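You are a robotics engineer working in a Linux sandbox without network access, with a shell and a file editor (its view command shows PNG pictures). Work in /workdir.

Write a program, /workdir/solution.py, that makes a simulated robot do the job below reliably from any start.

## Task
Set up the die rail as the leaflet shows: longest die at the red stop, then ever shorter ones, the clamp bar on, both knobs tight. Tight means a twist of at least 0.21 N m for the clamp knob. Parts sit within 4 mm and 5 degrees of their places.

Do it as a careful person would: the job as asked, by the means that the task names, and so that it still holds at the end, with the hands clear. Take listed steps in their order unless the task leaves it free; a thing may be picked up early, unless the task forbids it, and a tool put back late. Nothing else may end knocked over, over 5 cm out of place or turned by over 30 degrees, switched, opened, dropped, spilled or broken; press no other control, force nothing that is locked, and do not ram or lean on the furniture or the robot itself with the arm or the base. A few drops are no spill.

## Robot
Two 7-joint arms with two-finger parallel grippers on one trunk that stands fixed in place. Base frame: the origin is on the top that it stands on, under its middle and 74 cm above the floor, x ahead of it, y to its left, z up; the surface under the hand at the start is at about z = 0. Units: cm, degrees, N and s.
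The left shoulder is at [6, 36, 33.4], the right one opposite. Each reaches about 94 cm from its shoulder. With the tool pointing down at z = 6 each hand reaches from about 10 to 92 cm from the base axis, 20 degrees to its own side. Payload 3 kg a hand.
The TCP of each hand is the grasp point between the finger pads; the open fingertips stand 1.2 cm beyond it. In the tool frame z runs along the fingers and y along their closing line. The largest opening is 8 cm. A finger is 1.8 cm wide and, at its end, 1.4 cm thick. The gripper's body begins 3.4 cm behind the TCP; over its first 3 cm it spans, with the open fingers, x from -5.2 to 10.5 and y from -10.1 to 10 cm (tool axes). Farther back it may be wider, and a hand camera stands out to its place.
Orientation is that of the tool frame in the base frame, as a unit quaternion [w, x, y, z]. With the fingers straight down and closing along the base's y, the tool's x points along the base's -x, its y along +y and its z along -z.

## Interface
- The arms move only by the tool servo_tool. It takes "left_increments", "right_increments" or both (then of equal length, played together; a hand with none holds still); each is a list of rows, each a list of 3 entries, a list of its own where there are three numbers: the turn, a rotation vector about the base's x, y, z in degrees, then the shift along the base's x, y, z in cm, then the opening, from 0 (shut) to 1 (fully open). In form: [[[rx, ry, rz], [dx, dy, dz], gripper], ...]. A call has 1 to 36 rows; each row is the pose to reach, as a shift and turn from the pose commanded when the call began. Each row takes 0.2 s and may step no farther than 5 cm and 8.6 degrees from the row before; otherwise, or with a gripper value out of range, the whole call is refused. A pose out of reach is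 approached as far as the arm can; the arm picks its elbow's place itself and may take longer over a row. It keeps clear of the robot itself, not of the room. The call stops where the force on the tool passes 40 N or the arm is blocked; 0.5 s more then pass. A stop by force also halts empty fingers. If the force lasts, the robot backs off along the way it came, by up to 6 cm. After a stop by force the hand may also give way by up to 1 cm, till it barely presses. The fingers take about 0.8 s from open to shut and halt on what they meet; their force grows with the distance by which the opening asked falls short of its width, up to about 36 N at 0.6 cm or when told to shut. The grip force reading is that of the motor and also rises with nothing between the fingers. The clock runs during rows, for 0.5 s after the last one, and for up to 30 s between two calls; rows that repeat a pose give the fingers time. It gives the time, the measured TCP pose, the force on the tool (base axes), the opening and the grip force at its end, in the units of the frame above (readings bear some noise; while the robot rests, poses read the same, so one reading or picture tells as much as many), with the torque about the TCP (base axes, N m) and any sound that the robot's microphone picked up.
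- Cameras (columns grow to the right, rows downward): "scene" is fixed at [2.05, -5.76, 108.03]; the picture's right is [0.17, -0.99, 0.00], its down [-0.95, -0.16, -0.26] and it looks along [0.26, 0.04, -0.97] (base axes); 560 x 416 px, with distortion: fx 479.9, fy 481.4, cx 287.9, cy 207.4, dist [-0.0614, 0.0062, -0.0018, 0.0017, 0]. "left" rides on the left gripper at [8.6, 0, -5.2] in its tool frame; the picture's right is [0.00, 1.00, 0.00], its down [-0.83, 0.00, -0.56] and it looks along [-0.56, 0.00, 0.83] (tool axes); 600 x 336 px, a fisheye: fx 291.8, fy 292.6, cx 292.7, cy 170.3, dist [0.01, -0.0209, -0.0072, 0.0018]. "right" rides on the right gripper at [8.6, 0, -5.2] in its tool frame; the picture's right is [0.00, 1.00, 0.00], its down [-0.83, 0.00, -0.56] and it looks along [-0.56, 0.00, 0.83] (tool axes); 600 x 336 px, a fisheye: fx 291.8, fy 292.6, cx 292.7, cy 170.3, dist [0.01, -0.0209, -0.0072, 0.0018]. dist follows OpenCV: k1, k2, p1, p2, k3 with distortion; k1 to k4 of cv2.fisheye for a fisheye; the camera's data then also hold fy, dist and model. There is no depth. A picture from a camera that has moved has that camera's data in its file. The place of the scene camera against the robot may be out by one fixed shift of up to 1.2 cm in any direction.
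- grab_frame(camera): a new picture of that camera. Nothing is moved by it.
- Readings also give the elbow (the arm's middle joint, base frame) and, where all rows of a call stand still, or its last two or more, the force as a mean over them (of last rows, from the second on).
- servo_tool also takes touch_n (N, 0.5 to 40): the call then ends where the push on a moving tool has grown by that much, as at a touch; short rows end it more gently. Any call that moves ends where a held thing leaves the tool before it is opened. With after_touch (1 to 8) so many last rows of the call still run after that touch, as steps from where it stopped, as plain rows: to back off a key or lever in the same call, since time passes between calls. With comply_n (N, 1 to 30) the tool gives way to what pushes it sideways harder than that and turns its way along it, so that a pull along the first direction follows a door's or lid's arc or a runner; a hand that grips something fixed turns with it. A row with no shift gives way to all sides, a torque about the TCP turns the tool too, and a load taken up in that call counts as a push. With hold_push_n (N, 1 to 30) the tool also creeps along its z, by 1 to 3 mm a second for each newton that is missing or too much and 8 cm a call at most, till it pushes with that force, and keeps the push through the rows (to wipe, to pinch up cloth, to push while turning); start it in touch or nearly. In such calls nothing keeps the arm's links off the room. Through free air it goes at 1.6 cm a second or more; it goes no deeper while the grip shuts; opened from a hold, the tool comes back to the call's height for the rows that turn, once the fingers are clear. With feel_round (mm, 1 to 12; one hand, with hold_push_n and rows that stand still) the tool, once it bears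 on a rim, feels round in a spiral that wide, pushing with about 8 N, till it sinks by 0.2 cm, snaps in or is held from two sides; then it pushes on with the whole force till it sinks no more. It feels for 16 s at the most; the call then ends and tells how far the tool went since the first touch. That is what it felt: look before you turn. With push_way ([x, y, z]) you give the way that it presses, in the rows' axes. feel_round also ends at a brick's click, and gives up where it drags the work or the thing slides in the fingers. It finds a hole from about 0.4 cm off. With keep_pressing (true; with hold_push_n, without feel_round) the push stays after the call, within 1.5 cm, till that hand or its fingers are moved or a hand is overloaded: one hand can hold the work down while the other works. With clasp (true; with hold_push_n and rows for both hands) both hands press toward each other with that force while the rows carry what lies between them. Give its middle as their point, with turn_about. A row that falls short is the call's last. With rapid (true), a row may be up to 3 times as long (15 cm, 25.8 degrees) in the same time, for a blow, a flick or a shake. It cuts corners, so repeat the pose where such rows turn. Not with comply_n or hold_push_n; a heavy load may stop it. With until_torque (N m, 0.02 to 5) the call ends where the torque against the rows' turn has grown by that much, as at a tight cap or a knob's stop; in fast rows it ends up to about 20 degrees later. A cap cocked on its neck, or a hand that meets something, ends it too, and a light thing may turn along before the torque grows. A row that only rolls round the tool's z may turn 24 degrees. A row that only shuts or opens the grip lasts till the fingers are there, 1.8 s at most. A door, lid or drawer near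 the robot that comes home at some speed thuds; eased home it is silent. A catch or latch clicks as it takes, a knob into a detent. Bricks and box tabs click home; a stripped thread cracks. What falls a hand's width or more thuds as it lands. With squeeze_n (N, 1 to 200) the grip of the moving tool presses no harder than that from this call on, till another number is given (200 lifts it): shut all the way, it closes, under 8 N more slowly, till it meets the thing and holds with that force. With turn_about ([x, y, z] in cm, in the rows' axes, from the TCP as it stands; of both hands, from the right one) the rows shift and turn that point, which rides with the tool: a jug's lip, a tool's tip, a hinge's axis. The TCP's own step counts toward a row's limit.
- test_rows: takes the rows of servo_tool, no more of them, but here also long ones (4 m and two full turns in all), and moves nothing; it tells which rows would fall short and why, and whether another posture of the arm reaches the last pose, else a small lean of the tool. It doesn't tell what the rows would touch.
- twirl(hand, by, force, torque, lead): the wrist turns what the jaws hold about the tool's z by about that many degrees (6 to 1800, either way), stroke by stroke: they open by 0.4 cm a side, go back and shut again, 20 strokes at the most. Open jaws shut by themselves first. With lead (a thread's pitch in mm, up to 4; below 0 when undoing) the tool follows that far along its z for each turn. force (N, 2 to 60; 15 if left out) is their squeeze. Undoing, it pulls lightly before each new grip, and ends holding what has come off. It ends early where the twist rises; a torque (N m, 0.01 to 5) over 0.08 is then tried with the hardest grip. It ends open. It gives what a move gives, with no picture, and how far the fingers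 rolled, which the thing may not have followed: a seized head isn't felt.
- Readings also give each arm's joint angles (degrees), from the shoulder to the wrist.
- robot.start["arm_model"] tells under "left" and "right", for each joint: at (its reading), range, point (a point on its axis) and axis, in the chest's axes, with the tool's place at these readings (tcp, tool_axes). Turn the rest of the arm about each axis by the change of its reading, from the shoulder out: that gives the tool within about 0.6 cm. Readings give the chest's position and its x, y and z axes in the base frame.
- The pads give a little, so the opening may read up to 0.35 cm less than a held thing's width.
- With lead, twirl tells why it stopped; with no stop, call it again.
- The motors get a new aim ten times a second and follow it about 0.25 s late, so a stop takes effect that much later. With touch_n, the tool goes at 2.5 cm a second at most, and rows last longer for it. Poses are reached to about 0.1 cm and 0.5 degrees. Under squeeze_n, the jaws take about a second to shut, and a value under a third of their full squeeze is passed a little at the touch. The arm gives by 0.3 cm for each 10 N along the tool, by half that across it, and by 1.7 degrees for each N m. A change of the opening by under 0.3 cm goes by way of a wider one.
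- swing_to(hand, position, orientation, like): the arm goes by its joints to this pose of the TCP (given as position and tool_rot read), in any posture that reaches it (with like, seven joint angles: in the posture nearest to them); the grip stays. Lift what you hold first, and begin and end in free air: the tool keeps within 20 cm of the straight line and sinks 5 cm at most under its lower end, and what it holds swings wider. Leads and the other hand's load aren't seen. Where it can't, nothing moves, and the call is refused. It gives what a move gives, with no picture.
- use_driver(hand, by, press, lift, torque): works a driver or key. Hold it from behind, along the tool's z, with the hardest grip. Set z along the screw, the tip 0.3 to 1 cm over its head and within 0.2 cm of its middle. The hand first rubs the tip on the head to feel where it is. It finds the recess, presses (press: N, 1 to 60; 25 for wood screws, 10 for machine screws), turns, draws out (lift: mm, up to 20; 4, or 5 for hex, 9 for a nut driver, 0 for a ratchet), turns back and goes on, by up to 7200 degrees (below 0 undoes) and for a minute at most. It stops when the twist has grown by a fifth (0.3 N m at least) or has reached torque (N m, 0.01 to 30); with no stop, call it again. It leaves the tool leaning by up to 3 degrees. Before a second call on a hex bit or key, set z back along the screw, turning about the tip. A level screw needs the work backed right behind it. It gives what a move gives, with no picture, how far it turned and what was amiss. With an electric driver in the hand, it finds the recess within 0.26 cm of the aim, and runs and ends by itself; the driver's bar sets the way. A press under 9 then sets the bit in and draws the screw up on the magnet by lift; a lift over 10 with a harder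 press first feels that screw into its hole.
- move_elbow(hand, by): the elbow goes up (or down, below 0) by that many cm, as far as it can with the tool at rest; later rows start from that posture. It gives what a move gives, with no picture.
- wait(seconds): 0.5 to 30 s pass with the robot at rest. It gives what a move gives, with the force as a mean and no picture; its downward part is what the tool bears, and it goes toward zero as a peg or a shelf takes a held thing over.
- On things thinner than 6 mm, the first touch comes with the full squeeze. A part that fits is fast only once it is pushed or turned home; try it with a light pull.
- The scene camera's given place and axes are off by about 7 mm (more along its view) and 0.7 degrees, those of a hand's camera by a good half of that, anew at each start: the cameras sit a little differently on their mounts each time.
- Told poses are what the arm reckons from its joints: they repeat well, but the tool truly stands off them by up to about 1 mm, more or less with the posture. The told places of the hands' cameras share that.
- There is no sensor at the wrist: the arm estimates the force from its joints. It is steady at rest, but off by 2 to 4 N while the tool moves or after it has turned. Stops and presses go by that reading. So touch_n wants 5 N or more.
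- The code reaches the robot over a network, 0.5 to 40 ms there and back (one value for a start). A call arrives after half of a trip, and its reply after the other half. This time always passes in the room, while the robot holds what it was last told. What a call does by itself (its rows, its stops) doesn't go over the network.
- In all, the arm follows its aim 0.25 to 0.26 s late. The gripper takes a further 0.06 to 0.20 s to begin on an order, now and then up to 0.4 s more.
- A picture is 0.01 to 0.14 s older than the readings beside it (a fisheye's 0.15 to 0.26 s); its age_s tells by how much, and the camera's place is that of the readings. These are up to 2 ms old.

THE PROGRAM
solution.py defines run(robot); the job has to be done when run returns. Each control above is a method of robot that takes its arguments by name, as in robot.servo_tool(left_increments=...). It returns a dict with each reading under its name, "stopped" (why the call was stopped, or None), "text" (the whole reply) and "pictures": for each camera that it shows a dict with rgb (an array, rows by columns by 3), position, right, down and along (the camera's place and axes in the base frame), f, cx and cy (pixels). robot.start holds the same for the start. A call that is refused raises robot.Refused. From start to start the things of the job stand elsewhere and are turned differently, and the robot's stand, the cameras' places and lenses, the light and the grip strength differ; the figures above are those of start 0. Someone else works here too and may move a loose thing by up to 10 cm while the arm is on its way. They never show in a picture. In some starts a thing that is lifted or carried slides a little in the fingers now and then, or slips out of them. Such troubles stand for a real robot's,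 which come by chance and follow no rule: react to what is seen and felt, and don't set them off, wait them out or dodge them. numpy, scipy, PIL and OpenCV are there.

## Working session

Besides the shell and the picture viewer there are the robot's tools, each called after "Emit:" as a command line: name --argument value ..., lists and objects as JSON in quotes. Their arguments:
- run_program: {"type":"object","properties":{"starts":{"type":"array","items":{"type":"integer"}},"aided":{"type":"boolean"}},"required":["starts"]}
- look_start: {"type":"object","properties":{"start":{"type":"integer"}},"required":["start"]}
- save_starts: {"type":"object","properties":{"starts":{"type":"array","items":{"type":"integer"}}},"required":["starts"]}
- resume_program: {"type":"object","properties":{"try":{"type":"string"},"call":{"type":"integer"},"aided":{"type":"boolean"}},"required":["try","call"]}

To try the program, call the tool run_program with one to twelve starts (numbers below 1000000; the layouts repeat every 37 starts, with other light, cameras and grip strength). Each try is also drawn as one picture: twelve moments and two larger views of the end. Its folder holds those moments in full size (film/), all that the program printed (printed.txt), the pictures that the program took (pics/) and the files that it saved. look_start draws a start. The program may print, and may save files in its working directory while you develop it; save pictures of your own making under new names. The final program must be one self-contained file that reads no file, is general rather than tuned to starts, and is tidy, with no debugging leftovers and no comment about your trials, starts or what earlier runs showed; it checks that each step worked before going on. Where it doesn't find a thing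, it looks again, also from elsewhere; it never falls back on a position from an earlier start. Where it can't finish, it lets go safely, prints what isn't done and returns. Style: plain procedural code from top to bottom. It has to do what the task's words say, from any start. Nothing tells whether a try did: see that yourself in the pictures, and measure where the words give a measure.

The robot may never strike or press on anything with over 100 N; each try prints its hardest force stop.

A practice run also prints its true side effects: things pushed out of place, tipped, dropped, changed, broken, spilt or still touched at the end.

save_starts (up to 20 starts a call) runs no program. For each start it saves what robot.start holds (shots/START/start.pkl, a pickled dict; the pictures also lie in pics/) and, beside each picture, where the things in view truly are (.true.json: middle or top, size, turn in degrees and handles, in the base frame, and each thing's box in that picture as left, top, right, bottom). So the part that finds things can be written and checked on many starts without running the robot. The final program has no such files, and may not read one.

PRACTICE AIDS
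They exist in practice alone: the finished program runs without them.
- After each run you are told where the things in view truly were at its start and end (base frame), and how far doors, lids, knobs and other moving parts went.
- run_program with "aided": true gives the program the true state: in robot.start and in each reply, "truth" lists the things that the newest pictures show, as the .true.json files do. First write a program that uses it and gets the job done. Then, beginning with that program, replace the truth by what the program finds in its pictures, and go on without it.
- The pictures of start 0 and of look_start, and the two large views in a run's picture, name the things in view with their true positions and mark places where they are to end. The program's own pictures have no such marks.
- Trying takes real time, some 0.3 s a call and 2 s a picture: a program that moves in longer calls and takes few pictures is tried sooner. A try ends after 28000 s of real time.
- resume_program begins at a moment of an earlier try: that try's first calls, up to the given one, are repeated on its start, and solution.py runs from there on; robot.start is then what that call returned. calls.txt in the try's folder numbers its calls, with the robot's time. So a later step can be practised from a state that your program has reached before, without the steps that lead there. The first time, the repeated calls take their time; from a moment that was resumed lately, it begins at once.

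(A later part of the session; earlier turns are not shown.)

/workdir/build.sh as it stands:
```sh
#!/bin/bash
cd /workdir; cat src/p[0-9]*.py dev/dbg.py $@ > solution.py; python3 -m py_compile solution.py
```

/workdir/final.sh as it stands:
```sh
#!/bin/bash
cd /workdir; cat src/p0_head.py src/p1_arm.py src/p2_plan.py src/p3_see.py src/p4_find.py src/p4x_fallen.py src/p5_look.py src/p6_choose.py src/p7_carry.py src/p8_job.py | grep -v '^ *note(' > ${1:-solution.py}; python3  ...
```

```bash
cd /workdir && awk 'NR>471' runs/032_start116/log.txt | grep -n -A22 'STOCK' | tail -22 | cut -c1-250; awk 'NR>471' runs/032_start116/log.txt | grep -n -B8 -A3 'twirl 1064' | cut -c1-250; awk 'NR>471' runs/032_start116/log.txt | tail -32 | cut -c1-250
```

```text
22-   rail 1.0  [ 32.81 -19.94   2.8 ] 0.3 
23-   leaflet 0.87  [ 64.09 -12.38  13.15] -4.9 
24-   bar 1.0  [ 31.52 -19.94   4.3 ] 0.3 True
25-   knob 1.0  [31.44 -3.44  6.65] 150.3 True
26-   knob 1.0  [ 31.59 -36.44   6.  ] 0.3 True
27-   70 mm die 1.0 True [ 33.87 -10.77   4.4 ] -89.7 True
28-   40 mm die 1.0 True [ 33.92 -21.27   4.4 ] -89.7 True
29-   50 mm die 1.0 True [ 33.9  -16.77   4.4 ] -89.7 True
30-   25 mm die 1.0 True [ 33.95 -27.52   4.4 ] 90.3 True
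31-   30 mm die 1.0 True [ 33.94 -24.77   4.4 ] -89.7 True
32-   20 mm die 1.0 True [ 33.96 -29.77   4.4 ] -89.7 True
33-   15 mm die 1.0 True [ 33.97 -31.52   4.4 ] 90.3 True
34-   holder 1.0  [34.89 13.51  1.1 ] -0.0 
35-   holder 1.0  [ 43.78 -55.26   1.1 ] 29.5 
36-   . swing_to 987.5  r [42.63, -45.81, 61.67] F[3.9, -4.4, 0.2] M[0.46, 0.36, -0.01] w3.99 J[-15, -28, 0, 105, 0, 100, -15] 
37-   . servo_tool 988.4  l [42.61, 45.81, 61.59] F[-6.5, -0.7, 0.4] M[0.11, -0.56, -0.2] w4.24 J[-15, -28, 0, 105, 0, 100, -15] 
38-   . swing_to 990.5  l [62.09, 5.33, 42.01] F[-2.6, -3.2, 1.3] M[0.19, -0.13, -0.2] w4.24 J[14, 17, 22, 84, -19, 84, -9] 
39-   . swing_to 992.5  l [31.55, -36.42, 13.01] F[-2.7, -3.0, 1.6] M[0.13, -0.29, 0.05] w4.24 J[47, 62, 40, 64, -38, 67, -4] 
40-locate s90 knob moved [-0.09 -0.12  0.  ] [ 0.  0. -0.] merit 0.86 at [ 31.51 -36.56   6.  ] 0.3 | err [-0.09 -0.06  0.  ] 155.0 0
41-   . servo_tool 994.6  l [31.51, -36.51, 13.01] F[-3.2, -0.9, 2.2] M[-0.07, -0.38, 0.04] w4.24 J[48, 62, 40, 63, -38, 67, -4] 
42-   . servo_tool 997.9 {'touch_n': 9} l [31.49, -36.61, 6.87] F[0.8, -2.4, -2.2] M[0.23, 0.16, 0.09] w4.24 J[49, 67, 37, 62, -39, 62, -4] 
43-   . twirl 1064.4 {'by': 1000, 'force': 15, 'torque': 0.3, 'lead': 1.25} l [31.57, -36.49, 7.7] F[1.2, -3.8, -3.8] M[0.44, 0.01, -0.07] w4.6 J[52, 64, 31, 62, -32, 61, -119] None fingers rolled: 610.0
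35-   holder 1.0  [ 43.78 -55.26   1.1 ] 29.5 
36-   . swing_to 987.5  r [42.63, -45.81, 61.67] F[3.9, -4.4, 0.2] M[0.46, 0.36, -0.01] w3.99 J[-15, -28, 0, 105, 0, 100, -15] 
37-   . servo_tool 988.4  l [42.61, 45.81, 61.59] F[-6.5, -0.7, 0.4] M[0.11, -0.56, -0.2] w4.24 J[-15, -28, 0, 105, 0, 100, -15] 
38-   . swing_to 990.5  l [62.09, 5.33, 42.01] F[-2.6, -3.2, 1.3] M[0.19, -0.13, -0.2] w4.24 J[14, 17, 22, 84, -19, 84, -9] 
39-   . swing_to 992.5  l [31.55, -36.42, 13.01] F[-2.7, -3.0, 1.6] M[0.13, -0.29, 0.05] w4.24 J[47, 62, 40, 64, -38, 67, -4] 
40-locate s90 knob moved [-0.09 -0.12  0.  ] [ 0.  0. -0.] merit 0.86 at [ 31.51 -36.56   6.  ] 0.3 | err [-0.09 -0.06  0.  ] 155.0 0
41-   . servo_tool 994.6  l [31.51, -36.51, 13.01] F[-3.2, -0.9, 2.2] M[-0.07, -0.38, 0.04] w4.24 J[48, 62, 40, 63, -38, 67, -4] 
42-   . servo_tool 997.9 {'touch_n': 9} l [31.49, -36.61, 6.87] F[0.8, -2.4, -2.2] M[0.23, 0.16, 0.09] w4.24 J[49, 67, 37, 62, -39, 62, -4] 
43:   . twirl 1064.4 {'by': 1000, 'force': 15, 'torque': 0.3, 'lead': 1.25} l [31.57, -36.49, 7.7] F[1.2, -3.8, -3.8] M[0.44, 0.01, -0.07] w4.6 J[52, 64, 31, 62, -32, 61, -119] None fingers rolled: 610.0
44-   . twirl 1091.1 {'by': 1000, 'force': 15, 'torque': 0.3, 'lead': 1.25} l [31.56, -36.44, 7.71] F[0.8, -2.0, -1.7] M[0.25, 0.09, -0.21] w4.75 J[61, 61, 15, 62, -15, 59, -22] the twist at the wrist rose to the torque asked for fingers rolled: 132.
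45-   . twirl 1099.5 {'by': 120, 'force': 40, 'torque': 0.45, 'lead': 1.25} l [31.5, -36.53, 7.7] F[2.8, -0.9, -2.7] M[0.13, 0.3, -0.06] w4.54 J[52, 65, 33, 61, -34, 63, -136] None fingers rolled: 120.0
46-   . twirl 1111.8 {'by': 120, 'force': 40, 'torque': 0.3, 'lead': 1.25} l [31.59, -36.49, 7.72] F[0.0, -3.0, -1.4] M[0.45, -0.07, -0.13] w4.69 J[51, 66, 34, 61, -35, 63, -148] the twist at the wrist rose to the torque asked for fingers rolled: 11.
   . twirl 1091.1 {'by': 1000, 'force': 15, 'torque': 0.3, 'lead': 1.25} l [31.56, -36.44, 7.71] F[0.8, -2.0, -1.7] M[0.25, 0.09, -0.21] w4.75 J[61, 61, 15, 62, -15, 59, -22] the twist at the wrist rose to the torque asked for fingers rolled: 132.0
   . twirl 1099.5 {'by': 120, 'force': 40, 'torque': 0.45, 'lead': 1.25} l [31.5, -36.53, 7.7] F[2.8, -0.9, -2.7] M[0.13, 0.3, -0.06] w4.54 J[52, 65, 33, 61, -34, 63, -136] None fingers rolled: 120.0
   . twirl 1111.8 {'by': 120, 'force': 40, 'torque': 0.3, 'lead': 1.25} l [31.59, -36.49, 7.72] F[0.0, -3.0, -1.4] M[0.45, -0.07, -0.13] w4.69 J[51, 66, 34, 61, -35, 63, -148] the twist at the wrist rose to the torque asked for fingers rolled: 11.0
   . servo_tool 1113.0  l [31.58, -36.49, 7.72] F[0.1, -3.1, -1.2] M[0.46, -0.05, -0.12] w4.19 J[51, 66, 34, 61, -35, 63, -148] 
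   . servo_tool 1114.5  l [31.58, -36.42, 10.7] F[1.1, -3.4, -3.0] M[0.45, 0.09, -0.21] w4.19 J[50, 63, 35, 62, -34, 65, -148] 
   . servo_tool 1115.4  l [31.54, -36.48, 12.26] F[0.9, -2.5, -3.8] M[0.33, 0.11, -0.18] w4.19 J[50, 62, 36, 62, -34, 66, -148] 
rail s91 rail moved [-0.19  0.01  0.  ] [ 0.  0. -0.] merit 0.92 at [ 32.62 -19.93   2.8 ] 0.3
seated s91 knob moved [ 0.01  0.   -0.07] [ 0.  0. -0.] merit 0.86 at [ 31.41 -36.43   5.93] 0.3 | err [-0.19  0.07 -0.07] 151.0 0
   . swing_to 1120.1  l [62.27, 5.11, 42.43] F[1.2, -1.5, -2.0] M[0.37, 0.17, -0.17] w4.19 J[19, 17, 16, 84, -17, 83, -82] 
   . swing_to 1122.5  l [42.58, 45.74, 61.63] F[-2.0, -2.3, -0.9] M[0.37, -0.04, -0.31] w4.19 J[-13, -28, -1, 105, -1, 100, -14] 
   . servo_tool 1124.2  r [42.59, -45.81, 61.66] F[5.0, -4.3, -0.6] M[0.44, 0.44, 0.08] w4.29 J[-15, -28, 0, 105, 0, 100, -15] 
   . swing_to 1125.9  r [51.79, -21.3, 35.22] F[1.2, 0.3, -0.7] M[0.04, 0.17, -0.12] w4.29 J[-5, -13, 24, 129, -1, 63, -56] 
   . swing_to 1127.6  r [31.38, -3.45, 13.0] F[0.7, 0.9, -0.6] M[-0.09, 0.02, 0.02] w4.29 J[6, 1, 46, 154, -2, 25, -97] 
locate s92 knob moved [ 0.29 -0.04  0.  ] [ 0.  0. -0.] merit 0.89 at [31.73 -3.48  6.65] 150.3 | err [ 0.13  0.02 -0.05] -22.0 0
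   . servo_tool 1129.7  r [31.73, -3.45, 13.01] F[-1.0, 0.8, -0.6] M[-0.05, 0.0, -0.09] w4.29 J[5, 1, 46, 154, -2, 25, -97] 
   . servo_tool 1132.8 {'touch_n': 9} r [31.76, -3.51, 7.51] F[-0.5, 0.0, 0.4] M[-0.06, -0.18, 0.05] w4.29 J[9, 15, 37, 152, -29, 19, -78] 
   . twirl 1199.6 {'by': 1000, 'force': 15, 'torque': 0.3, 'lead': 1.25} r [31.58, -3.55, 7.19] F[3.6, -2.6, 0.0] M[0.29, 0.39, 0.15] w4.88 J[62, 12, -9, 153, 4, 16, 0] None fingers rolled: 1000.0
   . twirl 1274.7 {'by': 1000, 'force': 15, 'torque': 0.3, 'lead': 1.25} r [31.62, -3.49, 6.99] F[2.5, -2.6, 0.2] M[0.25, 0.05, 0.19] w4.79 J[58, 12, -6, 153, 3, 15, -9] the twist at the wrist rose to the torque asked for fingers rolled: 924.0
   . twirl 1283.0 {'by': 120, 'force': 40, 'torque': 0.45, 'lead': 1.25} r [31.61, -3.68, 6.99] F[7.1, -8.2, -0.3] M[0.79, 0.43, 0.22] w4.64 J[69, 12, -15, 153, 11, 16, 106] None fingers rolled: 120.0
   . twirl 1303.2 {'by': 120, 'force': 40, 'torque': 0.3, 'lead': 1.25} r [31.64, -3.63, 6.97] F[7.7, -8.6, -1.2] M[0.99, 0.47, 0.23] w4.83 J[84, 14, -28, 152, 22, 17, 117] the twist at the wrist rose to the torque asked for fingers rolled: 18.0
   . servo_tool 1304.3  r [31.64, -3.63, 6.97] F[7.8, -8.8, -1.1] M[1.01, 0.5, 0.22] w4.24 J[84, 14, -28, 152, 22, 17, 117] 
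   . servo_tool 1305.8  r [31.52, -3.64, 9.98] F[8.0, -8.4, 0.0] M[0.69, 0.5, 0.27] w4.24 J[105, 10, -49, 153, 20, 22, 119] 
   . servo_tool 1306.8  r [31.62, -3.61, 12.21] F[7.8, -8.8, 0.2] M[0.79, 0.35, 0.32] w4.24 J[129, 9, -74, 153, 20, 26, 119] 
rail s93 rail moved [0.14 0.01 0.  ] [ 0.  0. -0.] merit 0.93 at [ 32.95 -19.93   2.8 ] 0.3
seated s93 knob moved [ 0.04  0.06 -0.03] [ 0.  0. -0.] merit 0.85 at [31.63 -3.37  5.97] 0.3 | err [ 0.03  0.13 -0.03] -149.0 0
   . wait 1309.7 {'seconds': 1} 
   . swing_to 1311.9  r [44.23, -8.61, 22.73] F[6.9, -7.4, -0.6] M[0.6, 0.35, 0.19] w4.24 J[79, -3, -47, 137, 14, 50, 74] 
   . swing_to 1314.0  r [52.62, -27.22, 42.11] F[4.2, -6.7, -0.4] M[0.56, 0.1, 0.29] w4.24 J[34, -16, -26, 121, 7, 75, 30] 
   . swing_to 1316.0  r [42.59, -45.79, 61.68] F[4.7, -4.4, -1.4] M[0.39, 0.25, 0.2] w4.24 J[-14, -28, 0, 105, 0, 100, -15] 
>>> 1316.0 The die rail is set up.
    truth seventy[34.0, -10.9, 4.4]y-90t0 fifty[34.0, -16.9, 4.4]y90t0 forty[34.0, -21.4, 4.4]y-90t0 thirty[34.0, -24.9, 4.4]y90t0 twenty five[34.0, -27.6, 4.4]y-90t0 twenty[34.0, -29.9, 4.4]y90t0 fifteen[34.0, -31.6, 4.4]y90t0 bar[31.6, -20.0, 4.3]y
real 1665 cpu 94 robot 1316.0
```

```bash
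cd /workdir && for d in runs/032_*; do echo "== $d"; grep 'twirl' $d/log.txt | sed -E "s/\{'by': ([0-9]+), 'force': ([0-9]+), 'torque': ([0-9.]+).*\} /by\1 f\2 t\3 /; s/the twist at the wrist rose to the torque asked for/STOP/; s/ J\[[^]]*\]//" | cut -c1-170; done
```

```text
== runs/032_start111
   . twirl 876.6 by1000 f15 t0.3 r [31.66, 16.49, 7.2] F[-2.6, 0.6, 0.5] M[0.1, -0.59, 0.28] w4.54 None fingers rolled: 1000.0
   . twirl 948.5 by1000 f15 t0.3 r [31.59, 16.43, 6.87] F[-1.3, 0.1, 0.9] M[0.22, -0.17, 0.26] w4.51 STOP fingers rolled: 925.0
   . twirl 971.0 by120 f40 t0.45 r [31.49, 16.42, 6.83] F[-1.7, 0.2, -0.2] M[0.06, -0.43, 0.12] w4.62 STOP fingers rolled: 62.0
   . twirl 983.6 by120 f40 t0.3 r [31.45, 16.41, 6.8] F[-1.8, 0.9, 1.0] M[0.05, -0.37, 0.23] w4.53 STOP fingers rolled: 1.0
   . twirl 1069.4 by1000 f15 t0.3 l [31.64, -16.52, 7.19] F[0.6, 0.8, -0.9] M[0.15, 0.0, -0.03] w4.85 None fingers rolled: 1000.0
   . twirl 1142.2 by1000 f15 t0.3 l [31.59, -16.5, 7.07] F[-1.7, 0.0, -1.0] M[0.29, -0.31, -0.02] w4.82 STOP fingers rolled: 914.0
   . twirl 1159.2 by120 f40 t0.45 l [31.61, -16.5, 7.06] F[-1.6, 0.0, -0.4] M[0.18, -0.19, -0.13] w4.64 None fingers rolled: 120.0
   . twirl 1172.0 by120 f40 t0.3 l [31.64, -16.5, 7.07] F[-0.9, -0.3, -0.6] M[0.31, -0.02, 0.01] w4.74 STOP fingers rolled: 1.0
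== runs/032_start113
   . twirl 778.9 by1000 f15 t0.3 l [31.63, -16.5, 7.21] F[1.3, -0.3, 0.9] M[0.11, 0.13, 0.09] w4.84 None fingers rolled: 1000.0
   . twirl 843.2 by1000 f15 t0.3 l [31.66, -16.47, 7.03] F[0.9, -0.6, 0.8] M[0.23, 0.07, -0.02] w4.84 None fingers rolled: 940.0
   . twirl 888.0 by1000 f15 t0.3 l [31.57, -16.63, 7.17] F[-0.5, -0.5, 1.8] M[0.11, 0.02, -0.1] w4.72 STOP fingers rolled: 184.0
   . twirl 900.4 by120 f40 t0.45 l [31.55, -16.64, 7.15] F[2.1, -0.5, 0.7] M[0.11, 0.19, -0.03] w4.52 STOP fingers rolled: 1.0
   . twirl 912.3 by120 f40 t0.3 l [31.53, -16.66, 7.14] F[-1.3, 0.0, 0.4] M[0.09, -0.11, 0.16] w4.52 STOP fingers rolled: 1.0
   . twirl 995.9 by1000 f15 t0.3 r [31.51, 16.51, 7.01] F[0.3, -4.7, 1.0] M[0.66, 0.33, -0.11] w4.52 None fingers rolled: 1000.0
   . twirl 1078.1 by1000 f15 t0.3 r [31.77, 16.56, 6.52] F[-0.1, -4.6, 0.4] M[0.49, 0.24, 0.01] w4.52 STOP fingers rolled: 927.0
   . twirl 1090.9 by120 f40 t0.45 r [31.72, 16.51, 6.51] F[1.0, -2.5, -0.5] M[0.39, 0.26, -0.09] w4.52 STOP fingers rolled: 1.0
   . twirl 1103.2 by120 f40 t0.3 r [31.71, 16.52, 6.53] F[0.8, -4.8, 0.9] M[0.56, 0.33, -0.05] w4.52 STOP fingers rolled: 1.0
== runs/032_start116
   . twirl 794.9 by1000 f15 t0.3 l [31.55, -36.43, 7.22] F[-1.6, -2.8, -0.6] M[0.14, -0.28, 0.02] w4.83 None fingers rolled: 1000.0
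   . twirl 858.1 by1000 f15 t0.3 l [31.56, -36.37, 6.83] F[-3.4, -3.4, 0.7] M[0.31, -0.22, 0.0] w4.86 None fingers rolled: 930.0
   . twirl 883.0 by1000 f15 t0.3 l [31.58, -36.43, 6.83] F[-1.8, -3.3, 0.8] M[0.31, -0.24, 0.02] w4.92 STOP fingers rolled: 87.0
   . twirl 900.4 by120 f40 t0.45 l [31.5, -36.47, 6.82] F[-1.9, -2.6, 0.3] M[0.24, -0.19, -0.07] w4.65 STOP fingers rolled: 83.0
   . twirl 926.3 by120 f40 t0.3 l [31.61, -36.48, 6.81] F[-0.5, -3.1, 0.7] M[0.19, -0.07, -0.05] w4.53 None fingers rolled: 120.0
   . twirl 1064.4 by1000 f15 t0.3 l [31.57, -36.49, 7.7] F[1.2, -3.8, -3.8] M[0.44, 0.01, -0.07] w4.6 None fingers rolled: 610.0
   . twirl 1091.1 by1000 f15 t0.3 l [31.56, -36.44, 7.71] F[0.8, -2.0, -1.7] M[0.25, 0.09, -0.21] w4.75 STOP fingers rolled: 132.0
   . twirl 1099.5 by120 f40 t0.45 l [31.5, -36.53, 7.7] F[2.8, -0.9, -2.7] M[0.13, 0.3, -0.06] w4.54 None fingers rolled: 120.0
   . twirl 1111.8 by120 f40 t0.3 l [31.59, -36.49, 7.72] F[0.0, -3.0, -1.4] M[0.45, -0.07, -0.13] w4.69 STOP fingers rolled: 11.0
   . twirl 1199.6 by1000 f15 t0.3 r [31.58, -3.55, 7.19] F[3.6, -2.6, 0.0] M[0.29, 0.39, 0.15] w4.88 None fingers rolled: 1000.0
   . twirl 1274.7 by1000 f15 t0.3 r [31.62, -3.49, 6.99] F[2.5, -2.6, 0.2] M[0.25, 0.05, 0.19] w4.79 STOP fingers rolled: 924.0
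   . twirl 1283.0 by120 f40 t0.45 r [31.61, -3.68, 6.99] F[7.1, -8.2, -0.3] M[0.79, 0.43, 0.22] w4.64 None fingers rolled: 120.0
   . twirl 1303.2 by120 f40 t0.3 r [31.64, -3.63, 6.97] F[7.7, -8.6, -1.2] M[0.99, 0.47, 0.23] w4.83 STOP fingers rolled: 18.0
== runs/032_start117
   . twirl 811.0 by1000 f15 t0.3 r [31.6, 21.52, 7.14] F[5.1, -6.3, -0.2] M[0.67, 0.56, -0.12] w4.82 None fingers rolled: 1000.0
   . twirl 884.2 by1000 f15 t0.3 r [31.63, 21.53, 6.77] F[5.3, -5.3, 0.3] M[0.61, 0.58, -0.13] w4.79 STOP fingers rolled: 916.0
   . twirl 896.7 by120 f40 t0.45 r [31.64, 21.52, 6.74] F[6.1, -6.6, -0.1] M[0.74, 0.76, -0.16] w4.61 STOP fingers rolled: 1.0
   . twirl 909.0 by120 f40 t0.3 r [31.65, 21.51, 6.73] F[5.5, -5.3, -0.4] M[0.56, 0.69, -0.17] w4.54 STOP fingers rolled: 0.0
   . twirl 995.1 by1000 f15 t0.3 l [31.57, -11.56, 7.27] F[2.1, -0.1, 1.9] M[0.04, 0.5, -0.08] w4.82 None fingers rolled: 1000.0
   . twirl 1075.0 by1000 f15 t0.3 l [31.56, -11.57, 7.2] F[-0.7, 1.8, -1.3] M[-0.23, 0.09, -0.11] w4.5 STOP fingers rolled: 915.0
   . twirl 1087.2 by120 f40 t0.45 l [31.55, -11.57, 7.2] F[2.2, 1.3, 0.0] M[-0.22, 0.59, -0.2] w4.5 STOP fingers rolled: 1.0
   . twirl 1099.1 by120 f40 t0.3 l [31.55, -11.56, 7.2] F[0.5, 0.8, -0.2] M[-0.07, 0.27, -0.14] w4.5 STOP fingers rolled: 1.0
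== runs/032_start125
   . twirl 1042.2 by1000 f15 t0.3 r [31.51, 26.42, 7.19] F[0.4, 0.3, -1.0] M[-0.09, 0.01, -0.15] w4.84 None fingers rolled: 1000.0
   . twirl 1119.9 by1000 f15 t0.3 r [31.5, 26.41, 6.72] F[-0.2, 0.7, 0.0] M[-0.13, -0.15, -0.17] w4.81 STOP fingers rolled: 940.0
   . twirl 1132.7 by120 f40 t0.45 r [31.51, 26.43, 6.71] F[-0.3, 3.1, -0.5] M[-0.48, 0.0, -0.19] w4.52 STOP fingers rolled: 1.0
   . twirl 1144.3 by120 f40 t0.3 r [31.52, 26.42, 6.69] F[-0.5, 1.4, -0.9] M[-0.27, -0.04, -0.16] w4.52 STOP fingers rolled: 0.0
   . twirl 1230.7 by1000 f15 t0.3 l [31.58, -6.5, 7.2] F[-0.2, 0.7, 1.0] M[-0.2, -0.11, 0.02] w4.73 None fingers rolled: 1000.0
   . twirl 1309.0 by1000 f15 t0.3 l [31.56, -6.52, 6.99] F[-0.3, 1.0, 1.6] M[-0.02, 0.01, 0.05] w4.61 STOP fingers rolled: 917.0
   . twirl 1321.6 by120 f40 t0.45 l [31.54, -6.52, 6.97] F[0.5, 0.9, 0.9] M[-0.12, -0.03, -0.01] w4.61 STOP fingers rolled: 1.0
   . twirl 1333.8 by120 f40 t0.3 l [31.56, -6.51, 6.95] F[-0.4, 0.6, 1.5] M[-0.13, -0.21, 0.01] w4.52 STOP fingers rolled: 1.0
== runs/032_start130
   . twirl 781.5 by1000 f15 t0.3 r [31.54, -3.49, 7.14] F[-0.6, -2.0, -1.2] M[0.4, -0.16, 0.2] w4.54 None fingers rolled: 1000.0
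   . twirl 856.2 by1000 f15 t0.3 r [31.58, -3.51, 6.79] F[-1.6, -0.4, 0.7] M[0.14, -0.14, 0.14] w4.61 STOP fingers rolled: 920.0
   . twirl 868.4 by120 f40 t0.45 r [31.55, -3.51, 6.77] F[-0.3, -1.4, 0.3] M[0.25, 0.0, 0.14] w4.61 STOP fingers rolled: 1.0
   . twirl 880.3 by120 f40 t0.3 r [31.55, -3.52, 6.74] F[-2.0, -1.9, -1.3] M[0.3, -0.19, 0.21] w4.54 STOP fingers rolled: 0.0
   . twirl 965.6 by1000 f15 t0.3 l [31.57, -36.49, 7.22] F[3.3, -1.0, 2.2] M[0.13, 0.21, 0.1] w4.82 None fingers rolled: 1000.0
   . twirl 1043.0 by1000 f15 t0.3 l [31.52, -36.48, 6.92] F[1.9, 0.1, -0.1] M[0.01, -0.04, 0.08] w4.86 STOP fingers rolled: 931.0
   . twirl 1055.7 by120 f40 t0.45 l [31.55, -36.48, 6.9] F[2.2, -0.5, 0.4] M[-0.09, -0.02, 0.13] w4.54 STOP fingers rolled: 1.0
   . twirl 1067.3 by120 f40 t0.3 l [31.57, -36.48, 6.89] F[1.4, -0.3, -1.1] M[0.22, -0.06, 0.12] w4.54 STOP fingers rolled: 1.0
== runs/032_start137
   . twirl 778.0 by1000 f15 t0.3 l [31.57, -36.42, 7.21] F[0.8, 1.6, 1.3] M[-0.23, 0.17, -0.09] w4.52 None fingers rolled: 1000.0
   . twirl 850.1 by1000 f15 t0.3 l [31.61, -36.49, 6.99] F[-0.1, -0.4, -0.8] M[0.16, 0.07, -0.08] w4.6 STOP fingers rolled: 889.0
   . twirl 862.7 by120 f40 t0.45 l [31.62, -36.49, 6.98] F[-2.0, 1.4, 1.3] M[-0.13, -0.25, -0.06] w4.6 STOP fingers rolled: 1.0
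   . twirl 874.9 by120 f40 t0.3 l [31.63, -36.5, 6.94] F[-0.5, 0.2, -0.4] M[-0.11, 0.09, -0.06] w4.52 STOP fingers rolled: 1.0
   . twirl 962.2 by1000 f15 t0.3 r [31.69, -3.41, 7.18] F[0.8, 4.7, -2.8] M[-0.32, -0.07, -0.26] w4.84 None fingers rolled: 1000.0
   . twirl 1037.9 by1000 f15 t0.3 r [31.63, -3.4, 6.86] F[-0.5, 2.1, -1.5] M[-0.18, -0.14, -0.18] w4.8 STOP fingers rolled: 895.0
   . twirl 1050.5 by120 f40 t0.45 r [31.67, -3.39, 6.83] F[0.8, 2.0, -2.2] M[-0.2, 0.0, -0.1] w4.6 STOP fingers rolled: 1.0
   . twirl 1062.7 by120 f40 t0.3 r [31.59, -3.42, 6.79] F[-1.1, 2.4, -2.4] M[-0.05, -0.33, -0.15] w4.52 STOP fingers rolled: 1.0
== runs/032_start145
   . twirl 2046.6 by1000 f15 t0.3 l [31.67, -16.53, 7.17] F[0.2, 0.0, -0.3] M[0.09, -0.03, -0.01] w4.72 None fingers rolled: 1000.0
   . twirl 2120.9 by1000 f15 t0.3 l [31.57, -16.47, 6.93] F[1.0, 1.9, 0.8] M[-0.16, 0.08, 0.08] w4.58 STOP fingers rolled: 936.0
   . twirl 2133.9 by120 f40 t0.45 l [31.58, -16.47, 6.91] F[2.5, 0.1, -1.1] M[0.04, 0.27, 0.0] w4.51 STOP fingers rolled: 1.0
   . twirl 2146.2 by120 f40 t0.3 l [31.57, -16.47, 6.86] F[-0.5, 0.7, -1.0] M[0.0, 0.02, 0.01] w4.51 STOP fingers rolled: 1.0
   . twirl 2233.0 by1000 f15 t0.3 r [31.63, 16.52, 7.13] F[1.6, -2.4, 1.4] M[0.45, 0.1, 0.15] w4.55 None fingers rolled: 1000.0
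   . twirl 2307.9 by1000 f15 t0.3 r [31.51, 16.53, 6.72] F[-1.1, -3.2, 0.7] M[0.35, -0.19, 0.18] w4.58 STOP fingers rolled: 925.0
   . twirl 2320.5 by120 f40 t0.45 r [31.5, 16.54, 6.68] F[1.3, -1.9, 1.0] M[0.25, -0.01, 0.2] w4.51 STOP fingers rolled: 1.0
   . twirl 2332.8 by120 f40 t0.3 r [31.49, 16.52, 6.6] F[-1.8, -2.9, 2.1] M[0.24, -0.22, 0.15] w4.51 STOP fingers rolled: 0.0
```

```bash
cd /workdir && export OMP_NUM_THREADS=1 OPENBLAS_NUM_THREADS=1 && ./final.sh && awk 'length>120' solution.py | wc -l && python3 -m py_compile solution.py && cp solution.py final_v3.py && grep -nE 'open\(|pickle|truth|note\(' solution.py
```

```text
unused top ['run']
2126 lines
0
```

View /workdir/runs/032_start145/film.png

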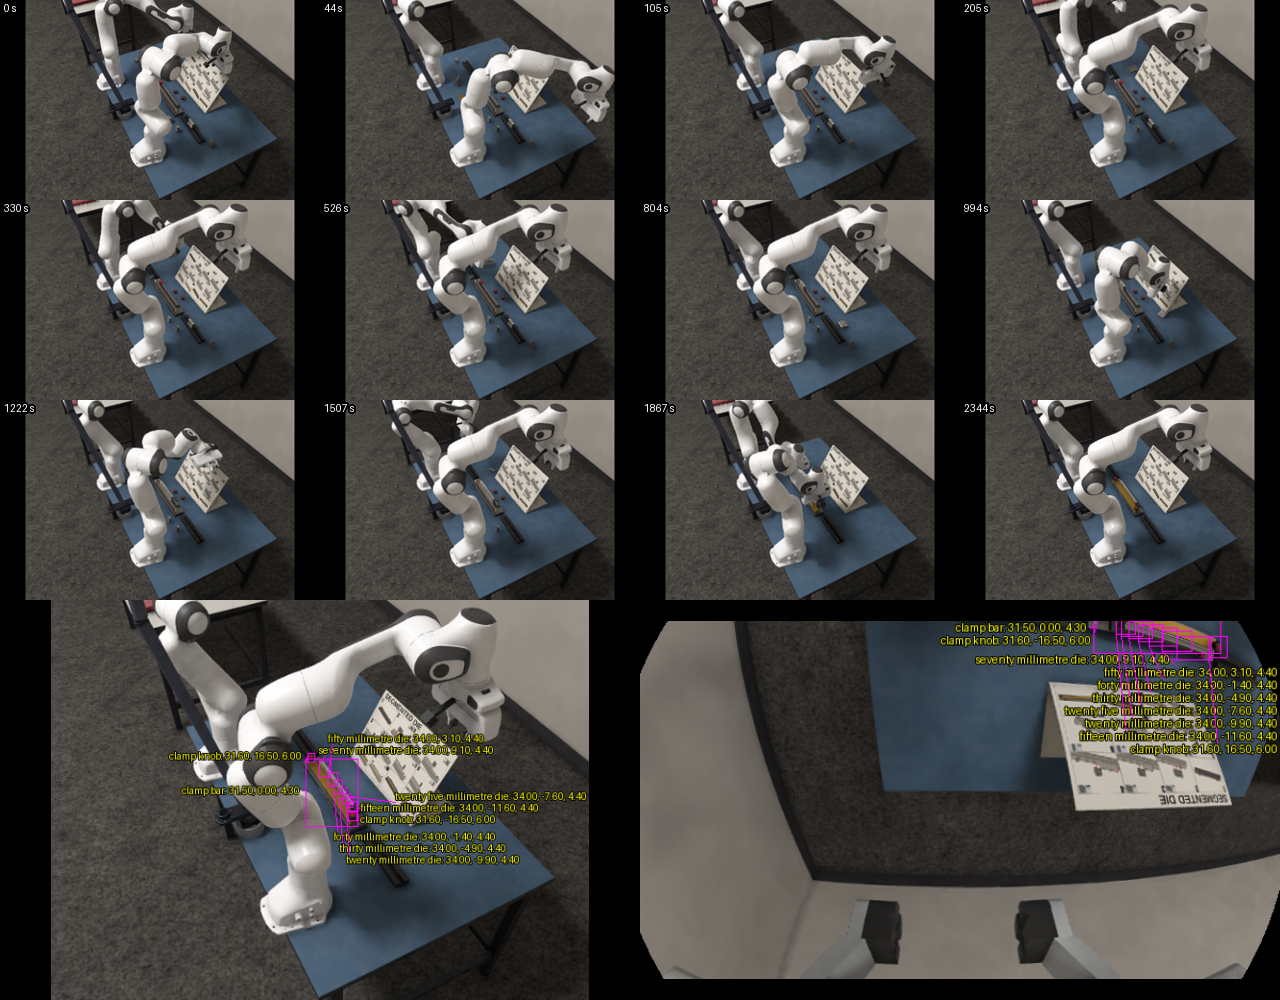

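Emit:
run_program --starts '[342936,700661,588207,417044,440507,320433,310580,666348]' --aided false

```text
start 342936: the program ran to its end; ended at 1256 s after 603 calls; force stops 0; side effects: none; picture: runs/033_start342936/film.png
truly, at the start (base frame, cm): seventy millimetre die middle [22.4, 28.5, 2.6], turned -98.0 degrees; fifty millimetre die middle [39.9, -28.0, 3.6], turned -116.0 degrees; forty millimetre die middle [43.3, 21.0, 2.6], turned 0.0 degrees; thirty millimetre die middle [21.7, -35.5, 1.3], turned -78.0 degrees; twenty five millimetre die middle [13.5, -21.5, 2.6], turned 28.0 degrees; twenty millimetre die middle [43.8, 44.3, 2.6], turned -97.0 degrees; fifteen millimetre die middle [21.6, -25.1, 2.6], turned 165.0 degrees; clamp bar middle [21.2, 1.8, 0.5], turned 103.0 degrees; clamp knob middle [46.0, 15.0, 1.2], turned 52.0 degrees; clamp knob middle [43.6, -5.9, 1.2], turned -113.0 degrees; die leaflet middle [67.5, 4.5, 13.3], turned -93.0 degrees; die holder middle [35.0, 33.5, 1.1], turned -90.0 degrees; die holder middle [38.8, -30.3, 1.1], turned -116.0 degrees
truly, at the end (base frame, cm): seventy millimetre die middle [34.0, 9.1, 4.4], turned 90.0 degrees; fifty millimetre die middle [34.0, 3.1, 4.4], turned -90.0 degrees; forty millimetre die middle [34.0, -1.4, 4.4], turned 90.0 degrees; thirty millimetre die middle [34.0, -4.9, 4.4], turned -90.0 degrees; twenty five millimetre die middle [34.0, -7.6, 4.4], turned -90.0 degrees; twenty millimetre die middle [34.0, -9.9, 4.4], turned -90.0 degrees; fifteen millimetre die middle [34.0, -11.6, 4.4], turned -90.0 degrees; clamp bar middle [31.5, 0.0, 4.3], turned 90.0 degrees; clamp knob middle [31.6, 16.5, 6.0], turned 73.0 degrees; clamp knob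 middle [31.6, -16.5, 6.0], turned 87.0 degrees
Trying again: the fingers missed the 40 mm die.
The die rail is set up.

start 700661: the program ran to its end; ended at 1161 s after 520 calls; force stops 0; side effects: none; picture: runs/033_start700661/film.png
truly, at the start (base frame, cm): seventy millimetre die middle [41.2, 6.1, 3.6], turned -78.0 degrees; fifty millimetre die middle [22.1, -49.9, 2.6], turned -96.0 degrees; forty millimetre die middle [23.4, 3.0, 2.6], turned 36.0 degrees; thirty millimetre die middle [17.3, -68.4, 2.6], turned 157.0 degrees; twenty five millimetre die middle [35.2, -43.0, 3.6], turned -89.0 degrees; twenty millimetre die middle [21.4, 11.3, 2.6], turned 64.0 degrees; fifteen millimetre die middle [21.7, -61.5, 2.6], turned -68.0 degrees; clamp bar middle [15.5, -13.4, 0.5], turned 91.0 degrees; clamp knob middle [39.0, -22.7, 1.2], turned 82.0 degrees; clamp knob middle [44.2, -38.6, 1.2], turned 46.0 degrees; die leaflet middle [59.7, -27.0, 13.3], turned -88.0 degrees; die holder middle [41.4, 5.1, 1.1], turned -78.0 degrees
truly, at the end (base frame, cm): seventy millimetre die middle [34.0, -10.9, 4.4], turned -90.0 degrees; fifty millimetre die middle [34.0, -16.9, 4.4], turned 90.0 degrees; forty millimetre die middle [34.0, -21.4, 4.4], turned 90.0 degrees; thirty millimetre die middle [34.0, -24.9, 4.4], turned -90.0 degrees; twenty five millimetre die middle [34.0, -27.6, 4.4], turned 90.0 degrees; twenty millimetre die middle [34.0, -29.9, 4.4], turned 90.0 degrees; fifteen millimetre die middle [34.0, -31.7, 4.4], turned -90.0 degrees; clamp bar middle [31.6, -19.9, 4.3], turned -90.0 degrees; clamp knob middle [31.6, -3.5, 6.0], turned 38.0 degrees; clamp knob middle [31.6, -36.5, 6.0], turned 102.0 degrees
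The die rail is set up.

start 588207: the program ran to its end; ended at 1123 s after 515 calls; force stops 2, the hardest at 40 N; side effects: none; picture: runs/033_start588207/film.png
truly, at the start (base frame, cm): seventy millimetre die middle [17.7, 23.7, 2.6], turned 12.0 degrees; fifty millimetre die middle [42.7, -16.0, 2.6], turned 71.0 degrees; forty millimetre die middle [26.4, 32.6, 2.6], turned 157.0 degrees; thirty millimetre die middle [47.2, -41.1, 2.6], turned -80.0 degrees; twenty five millimetre die middle [26.6, -14.5, 2.6], turned 80.0 degrees; twenty millimetre die middle [26.9, 54.9, 2.6], turned 76.0 degrees; fifteen millimetre die middle [25.0, -29.1, 2.6], turned -57.0 degrees; clamp bar middle [25.4, 7.5, 0.5], turned -90.0 degrees; clamp knob middle [41.3, 7.1, 1.2], turned 133.0 degrees; clamp knob middle [45.8, -4.1, 1.2], turned -75.0 degrees; die leaflet middle [64.2, 4.7, 13.3], turned -88.0 degrees; die holder middle [35.0, 33.5, 1.1], turned -90.0 degrees
truly, at the end (base frame, cm): seventy millimetre die middle [34.0, 9.1, 4.4], turned -90.0 degrees; fifty millimetre die middle [34.0, 3.1, 4.4], turned -90.0 degrees; forty millimetre die middle [34.0, -1.4, 4.4], turned -90.0 degrees; thirty millimetre die middle [34.0, -4.9, 4.4], turned 90.0 degrees; twenty five millimetre die middle [34.0, -7.6, 4.4], turned 90.0 degrees; twenty millimetre die middle [34.0, -9.9, 4.4], turned -90.0 degrees; fifteen millimetre die middle [34.0, -11.6, 4.4], turned -90.0 degrees; clamp bar middle [31.6, 0.0, 4.3], turned -90.0 degrees; clamp knob middle [31.6, 16.5, 6.0], turned -144.0 degrees; clamp knob middle [31.6, -16.5, 6.0], turned 32.0 degrees
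Trying again: there is no room round the 70 mm die.
The die rail is set up.

start 417044: the program ran to its end; ended at 1200 s after 539 calls; force stops 0; side effects: none; picture: runs/033_start417044/film.png
truly, at the start (base frame, cm): seventy millimetre die middle [40.3, 35.1, 1.3], turned -71.0 degrees; fifty millimetre die middle [33.7, -33.7, 2.6], turned -144.0 degrees; forty millimetre die middle [45.5, 18.3, 2.6], turned 80.0 degrees; thirty millimetre die middle [41.3, -46.0, 3.6], turned -94.0 degrees; twenty five millimetre die middle [24.8, -21.0, 2.6], turned 47.0 degrees; twenty millimetre die middle [37.9, 50.2, 2.6], turned -128.0 degrees; fifteen millimetre die middle [41.7, -40.7, 3.6], turned -94.0 degrees; clamp bar middle [12.8, 2.9, 0.5], turned 108.0 degrees; clamp knob middle [45.5, 1.6, 1.2], turned -102.0 degrees; clamp knob middle [40.8, -4.7, 1.2], turned 94.0 degrees; die leaflet middle [60.0, 8.9, 13.3], turned -94.0 degrees; die holder middle [42.0, -37.0, 1.1], turned -94.0 degrees; die holder middle [32.4, 32.7, 1.1], turned -83.0 degrees
truly, at the end (base frame, cm): seventy millimetre die middle [34.0, 9.1, 4.4], turned 90.0 degrees; fifty millimetre die middle [34.0, 3.1, 4.4], turned -90.0 degrees; forty millimetre die middle [34.0, -1.4, 4.4], turned -90.0 degrees; thirty millimetre die middle [34.0, -4.9, 4.4], turned 90.0 degrees; twenty five millimetre die middle [34.0, -7.6, 4.4], turned 90.0 degrees; twenty millimetre die middle [34.0, -9.9, 4.4], turned 90.0 degrees; fifteen millimetre die middle [34.0, -11.7, 4.4], turned 90.0 degrees; clamp bar middle [31.5, 0.0, 4.3], turned 90.0 degrees; clamp knob middle [31.6, 16.5, 6.0], turned 159.0 degrees; clamp knob middle [31.6, -16.5, 6.0], turned 88.0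 degrees
The die rail is set up.

start 440507: the program ran to its end; ended at 1155 s after 532 calls; force stops 1, the hardest at 40 N; side effects: none; picture: runs/033_start440507/film.png
truly, at the start (base frame, cm): seventy millimetre die middle [43.5, 35.6, 3.6], turned -80.0 degrees; fifty millimetre die middle [32.7, -30.1, 2.6], turned 164.0 degrees; forty millimetre die middle [37.3, 11.0, 2.6], turned -103.0 degrees; thirty millimetre die middle [21.5, -27.2, 1.3], turned 144.0 degrees; twenty five millimetre die middle [22.7, -19.8, 2.6], turned -25.0 degrees; twenty millimetre die middle [42.9, 51.8, 1.3], turned -57.0 degrees; fifteen millimetre die middle [41.5, -27.4, 3.6], turned -96.0 degrees; clamp bar middle [16.6, -3.5, 0.5], turned -96.0 degrees; clamp knob middle [44.8, 11.9, 1.2], turned -162.0 degrees; clamp knob middle [38.6, 0.9, 1.2], turned -57.0 degrees; die holder middle [41.9, -23.7, 1.1], turned -96.0 degrees; die holder middle [43.7, 34.6, 1.1], turned -80.0 degrees; die leaflet middle [60.2, 9.8, 13.3], turned -89.0 degrees
truly, at the end (base frame, cm): seventy millimetre die middle [29.0, 9.1, 4.4], turned -90.0 degrees; fifty millimetre die middle [29.0, 3.1, 4.4], turned 90.0 degrees; forty millimetre die middle [29.0, -1.4, 4.4], turned -90.0 degrees; thirty millimetre die middle [29.0, -4.9, 4.4], turned 90.0 degrees; twenty five millimetre die middle [29.0, -7.6, 4.4], turned 90.0 degrees; twenty millimetre die middle [29.0, -9.9, 4.4], turned 90.0 degrees; fifteen millimetre die middle [29.0, -11.6, 4.4], turned -90.0 degrees; clamp bar middle [26.6, 0.0, 4.3], turned -90.0 degrees; clamp knob middle [26.6, 16.5, 6.0], turned 30.0 degrees; clamp knob middle [26.6, -16.5, 6.0], turned 123.0 degrees
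The die rail is set up.

start 320433: the program ran to its end; ended at 1113 s after 506 calls; force stops 0; side effects: none; picture: runs/033_start320433/film.png
truly, at the start (base frame, cm): seventy millimetre die middle [33.1, 44.5, 1.3], turned 58.0 degrees; fifty millimetre die middle [15.2, -11.9, 2.6], turned -28.0 degrees; forty millimetre die middle [42.5, 33.0, 3.6], turned -85.0 degrees; thirty millimetre die middle [22.2, -24.4, 2.6], turned 109.0 degrees; twenty five millimetre die middle [22.4, -8.6, 2.6], turned -173.0 degrees; twenty millimetre die middle [29.3, 53.5, 2.6], turned -147.0 degrees; fifteen millimetre die middle [28.4, -15.7, 2.6], turned 9.0 degrees; clamp bar middle [17.9, 17.6, 0.5], turned 88.0 degrees; clamp knob middle [40.6, 19.2, 1.2], turned 153.0 degrees; clamp knob middle [48.5, -1.0, 1.2], turned -50.0 degrees; die leaflet middle [67.5, 7.2, 13.3], turned -93.0 degrees; die holder middle [41.8, 40.5, 1.1], turned -85.0 degrees
truly, at the end (base frame, cm): seventy millimetre die middle [34.0, 19.1, 4.4], turned 90.0 degrees; fifty millimetre die middle [34.0, 13.1, 4.4], turned -90.0 degrees; forty millimetre die middle [34.0, 8.6, 4.4], turned -90.0 degrees; thirty millimetre die middle [34.0, 5.1, 4.4], turned -90.0 degrees; twenty five millimetre die middle [34.0, 2.4, 4.4], turned 90.0 degrees; twenty millimetre die middle [34.0, 0.1, 4.4], turned 90.0 degrees; fifteen millimetre die middle [34.0, -1.6, 4.4], turned -90.0 degrees; clamp bar middle [31.6, 10.0, 4.3], turned 90.0 degrees; clamp knob middle [31.6, 26.5, 6.0], turned 30.0 degrees; clamp knob middle [31.6, -6.5, 6.0], turned 94.0 degrees
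The die rail is set up.

start 310580: the program ran to its end; ended at 1120 s after 479 calls; force stops 2, the hardest at 40 N; side effects: none; picture: runs/033_start310580/film.png
truly, at the start (base frame, cm): seventy millimetre die middle [32.3, 39.0, 3.6], turned -82.0 degrees; fifty millimetre die middle [42.9, -25.8, 1.3], turned -30.0 degrees; forty millimetre die middle [39.3, 20.4, 2.6], turned 56.0 degrees; thirty millimetre die middle [40.9, -36.8, 2.6], turned -4.0 degrees; twenty five millimetre die middle [28.5, -22.8, 2.6], turned -166.0 degrees; twenty millimetre die middle [44.8, 42.7, 2.6], turned -55.0 degrees; fifteen millimetre die middle [24.7, -35.0, 2.6], turned 44.0 degrees; clamp bar middle [23.2, -4.7, 0.5], turned -91.0 degrees; clamp knob middle [46.1, 2.7, 1.2], turned -138.0 degrees; clamp knob middle [41.7, -15.9, 1.2], turned -124.0 degrees; die leaflet middle [64.4, -4.8, 13.3], turned -82.0 degrees; die holder middle [32.5, 38.0, 1.1], turned -82.0 degrees; die holder middle [35.0, -33.5, 1.1], turned -90.0 degrees
truly, at the end (base frame, cm): seventy millimetre die middle [34.0, 9.1, 4.4], turned -90.0 degrees; fifty millimetre die middle [34.0, 3.1, 4.4], turned 90.0 degrees; forty millimetre die middle [34.0, -1.4, 4.4], turned 90.0 degrees; thirty millimetre die middle [34.0, -4.9, 4.4], turned 90.0 degrees; twenty five millimetre die middle [34.0, -7.6, 4.4], turned -90.0 degrees; twenty millimetre die middle [34.0, -9.9, 4.4], turned -90.0 degrees; fifteen millimetre die middle [34.0, -11.7, 4.4], turned -90.0 degrees; clamp bar middle [31.6, 0.0, 4.3], turned -90.0 degrees; clamp knob middle [31.6, 16.5, 6.0], turned 111.0 degrees; clamp knob middle [31.6, -16.5, 6.0], turned 80.0 degrees
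The die rail is set up.

start 666348: the program ran to its end; ended at 1198 s after 550 calls; force stops 0; side effects: none; picture: runs/033_start666348/film.png
truly, at the start (base frame, cm): seventy millimetre die middle [15.2, 22.5, 2.6], turned 112.0 degrees; fifty millimetre die middle [23.8, -33.1, 1.3], turned -102.0 degrees; forty millimetre die middle [24.9, 9.4, 2.6], turned -12.0 degrees; thirty millimetre die middle [37.2, -57.1, 2.6], turned 50.0 degrees; twenty five millimetre die middle [24.7, -26.4, 2.6], turned -109.0 degrees; twenty millimetre die middle [29.2, 46.5, 1.0], turned 14.0 degrees; fifteen millimetre die middle [25.9, -38.3, 2.6], turned 0.0 degrees; clamp bar middle [14.9, -6.9, 0.5], turned -105.0 degrees; clamp knob middle [42.7, 10.3, 1.2], turned -166.0 degrees; clamp knob middle [43.0, -13.8, 1.2], turned 140.0 degrees; die leaflet middle [61.2, 1.4, 13.3], turned -102.0 degrees; die holder middle [35.0, -38.5, 1.1], turned -90.0 degrees; die holder middle [33.5, 29.6, 1.1], turned -88.0 degrees
truly, at the end (base frame, cm): seventy millimetre die middle [34.0, 4.1, 4.4], turned -90.0 degrees; fifty millimetre die middle [34.0, -1.9, 4.4], turned -90.0 degrees; forty millimetre die middle [34.0, -6.4, 4.4], turned 90.0 degrees; thirty millimetre die middle [34.0, -9.9, 4.4], turned 90.0 degrees; twenty five millimetre die middle [34.0, -12.6, 4.4], turned 90.0 degrees; twenty millimetre die middle [34.0, -14.9, 4.4], turned 90.0 degrees; fifteen millimetre die middle [34.0, -16.6, 4.4], turned 90.0 degrees; clamp bar middle [31.6, -5.0, 4.3], turned -90.0 degrees; clamp knob middle [31.6, 11.5, 6.0], turned -150.0 degrees; clamp knob middle [31.6, -21.5, 6.0], turned -106.0 degrees
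The die rail is set up.
```

```bash
cd /workdir; ls runs/033_start588207 | head; head -5 runs/033_start588207/calls.txt | cut -c1-300; for s in 588207 440507 310580; do echo "== $s"; grep -n -i -E 'force|40' runs/033_start$s/calls.txt | grep -v -E 'touch|twirl' | grep -i -E 'stop' | cut -c1-300; done
```

```text
calls.txt
film
film.png
pics
printed.txt
solution.py
1 1.3 s servo_tool
2 2.8 s wait
3 4.8 s swing_to
4 6.7 s swing_to
5 7.7 s wait
== 588207
== 440507
== 310580
```

```bash
cd /workdir && for s in 588207 440507 310580; do echo "== $s"; awk '{ $1=""; $2=""; $3=""; print }' runs/033_start$s/calls.txt | sort | uniq -c | sort -rn | cut -c1-200; cat runs/033_start$s/printed.txt; ls runs/033_start$s/pics | wc -l; done; ls runs/033_start588207/pics | head -8; grep -l "force stop" -r runs/*/printed.txt | head
```

```text
== 588207
    196    servo_tool
    136    swing_to
     89    wait
     86    grab_frame
      8    twirl
Trying again: there is no room round the 70 mm die.
The die rail is set up.
178
== 440507
    234    servo_tool
    134    swing_to
     79    wait
     77    grab_frame
      8    twirl
The die rail is set up.
160
== 310580
    207    servo_tool
    115    swing_to
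     75    wait
     73    grab_frame
      9    twirl
The die rail is set up.
152
000_left.json
000_left.png
000_right.json
000_right.png
000_scene.json
000_scene.png
007_left.json
007_left.png
```

```bash
cd /workdir && grep -h '^   \.' runs/0[23]*/log.txt | grep -oE '(stopped|stop)[^;]*' | sed -E 's/[0-9.]+/N/g' | cut -c1-70 | sort | uniq -c | sort -rn | head -20
```

```text
    462 stopped in row N (left hand): TOUCH 
    427 stopped in row N (right hand): TOUCH
    194 stopped in row N (left hand): TOUCH
    172 stops so far: N, the hardest at N N
    163 stopped in row N (right hand): the force on the tool change
     19 stops so far: N, the hardest at N N fingers rolled: N
      9 stopped (left hand): the held thing left the tool
      7 stopped in row N (left hand): TOUCH  stops so far: N, the hardest at N
      6 stopped in row N (right hand): TOUCH stops so far: N, the hardest at N
      4 stopped (right hand): the held thing left the tool
      3 stopped in row N (right hand): the held thing left the tool
      3 stopped in row N (left hand): the held thing left the tool
      2 stopped in row N (right hand): the force on the tool change stops so f
      2 stopped in row N (left hand): the force on the tool passed  stops so f
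      1 stopped in row N (left hand): TOUCH stops so far: N, the hardest at N 
```

```bash
cd /workdir && ./build.sh && grep -h 'stops so far' runs/0[23]*/log.txt | head -3 | cut -c1-400; grep -l 'stops so far' runs/0[23]*/log.txt
```

```text
   . servo_tool 881.3 {'touch_n': 10} l [31.53, 16.19, 5.06] F[-0.4, 0.4, 1.1] M[-0.22, 0.31, 0.11] w3.0 J[16, 10, 20, 160, -38, 25, -17] r [31.52, -16.21, 5.0] F[-1.6, 0.1, 1.4] M[0.2, -0.25, -0.11] w3.0 J[-66, -23, 121, 161, 72, 21, -103] stopped in row 15 (left hand): the force on the tool passed  stops so far: 1, the hardest at 40 N
   . servo_tool 882.4 {'touch_n': 10} l [31.54, 16.19, 5.06] F[-0.2, -0.1, 0.9] M[-0.05, 0.45, -0.12] w3.0 J[16, 10, 20, 160, -38, 25, -17] r [31.52, -16.21, 5.0] F[-0.6, -0.2, 0.2] M[0.07, -0.31, 0.08] w3.0 J[-66, -23, 121, 161, 72, 21, -103] stopped in row 3 (right hand): TOUCH stops so far: 1, the hardest at 40 N
   . servo_tool 884.0  l [31.54, 16.19, 5.05] F[-0.8, 0.7, -0.2] M[-0.07, 0.02, -0.11] w3.98 J[16, 10, 20, 160, -38, 25, -17] r [31.52, -16.21, 4.99] F[0.4, 0.0, -0.1] M[0.06, 0.09, 0.01] w3.98 J[-66, -23, 121, 161, 72, 21, -103]  stops so far: 1, the hardest at 40 N
runs/025_start37/log.txt
runs/025_start71/log.txt
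```

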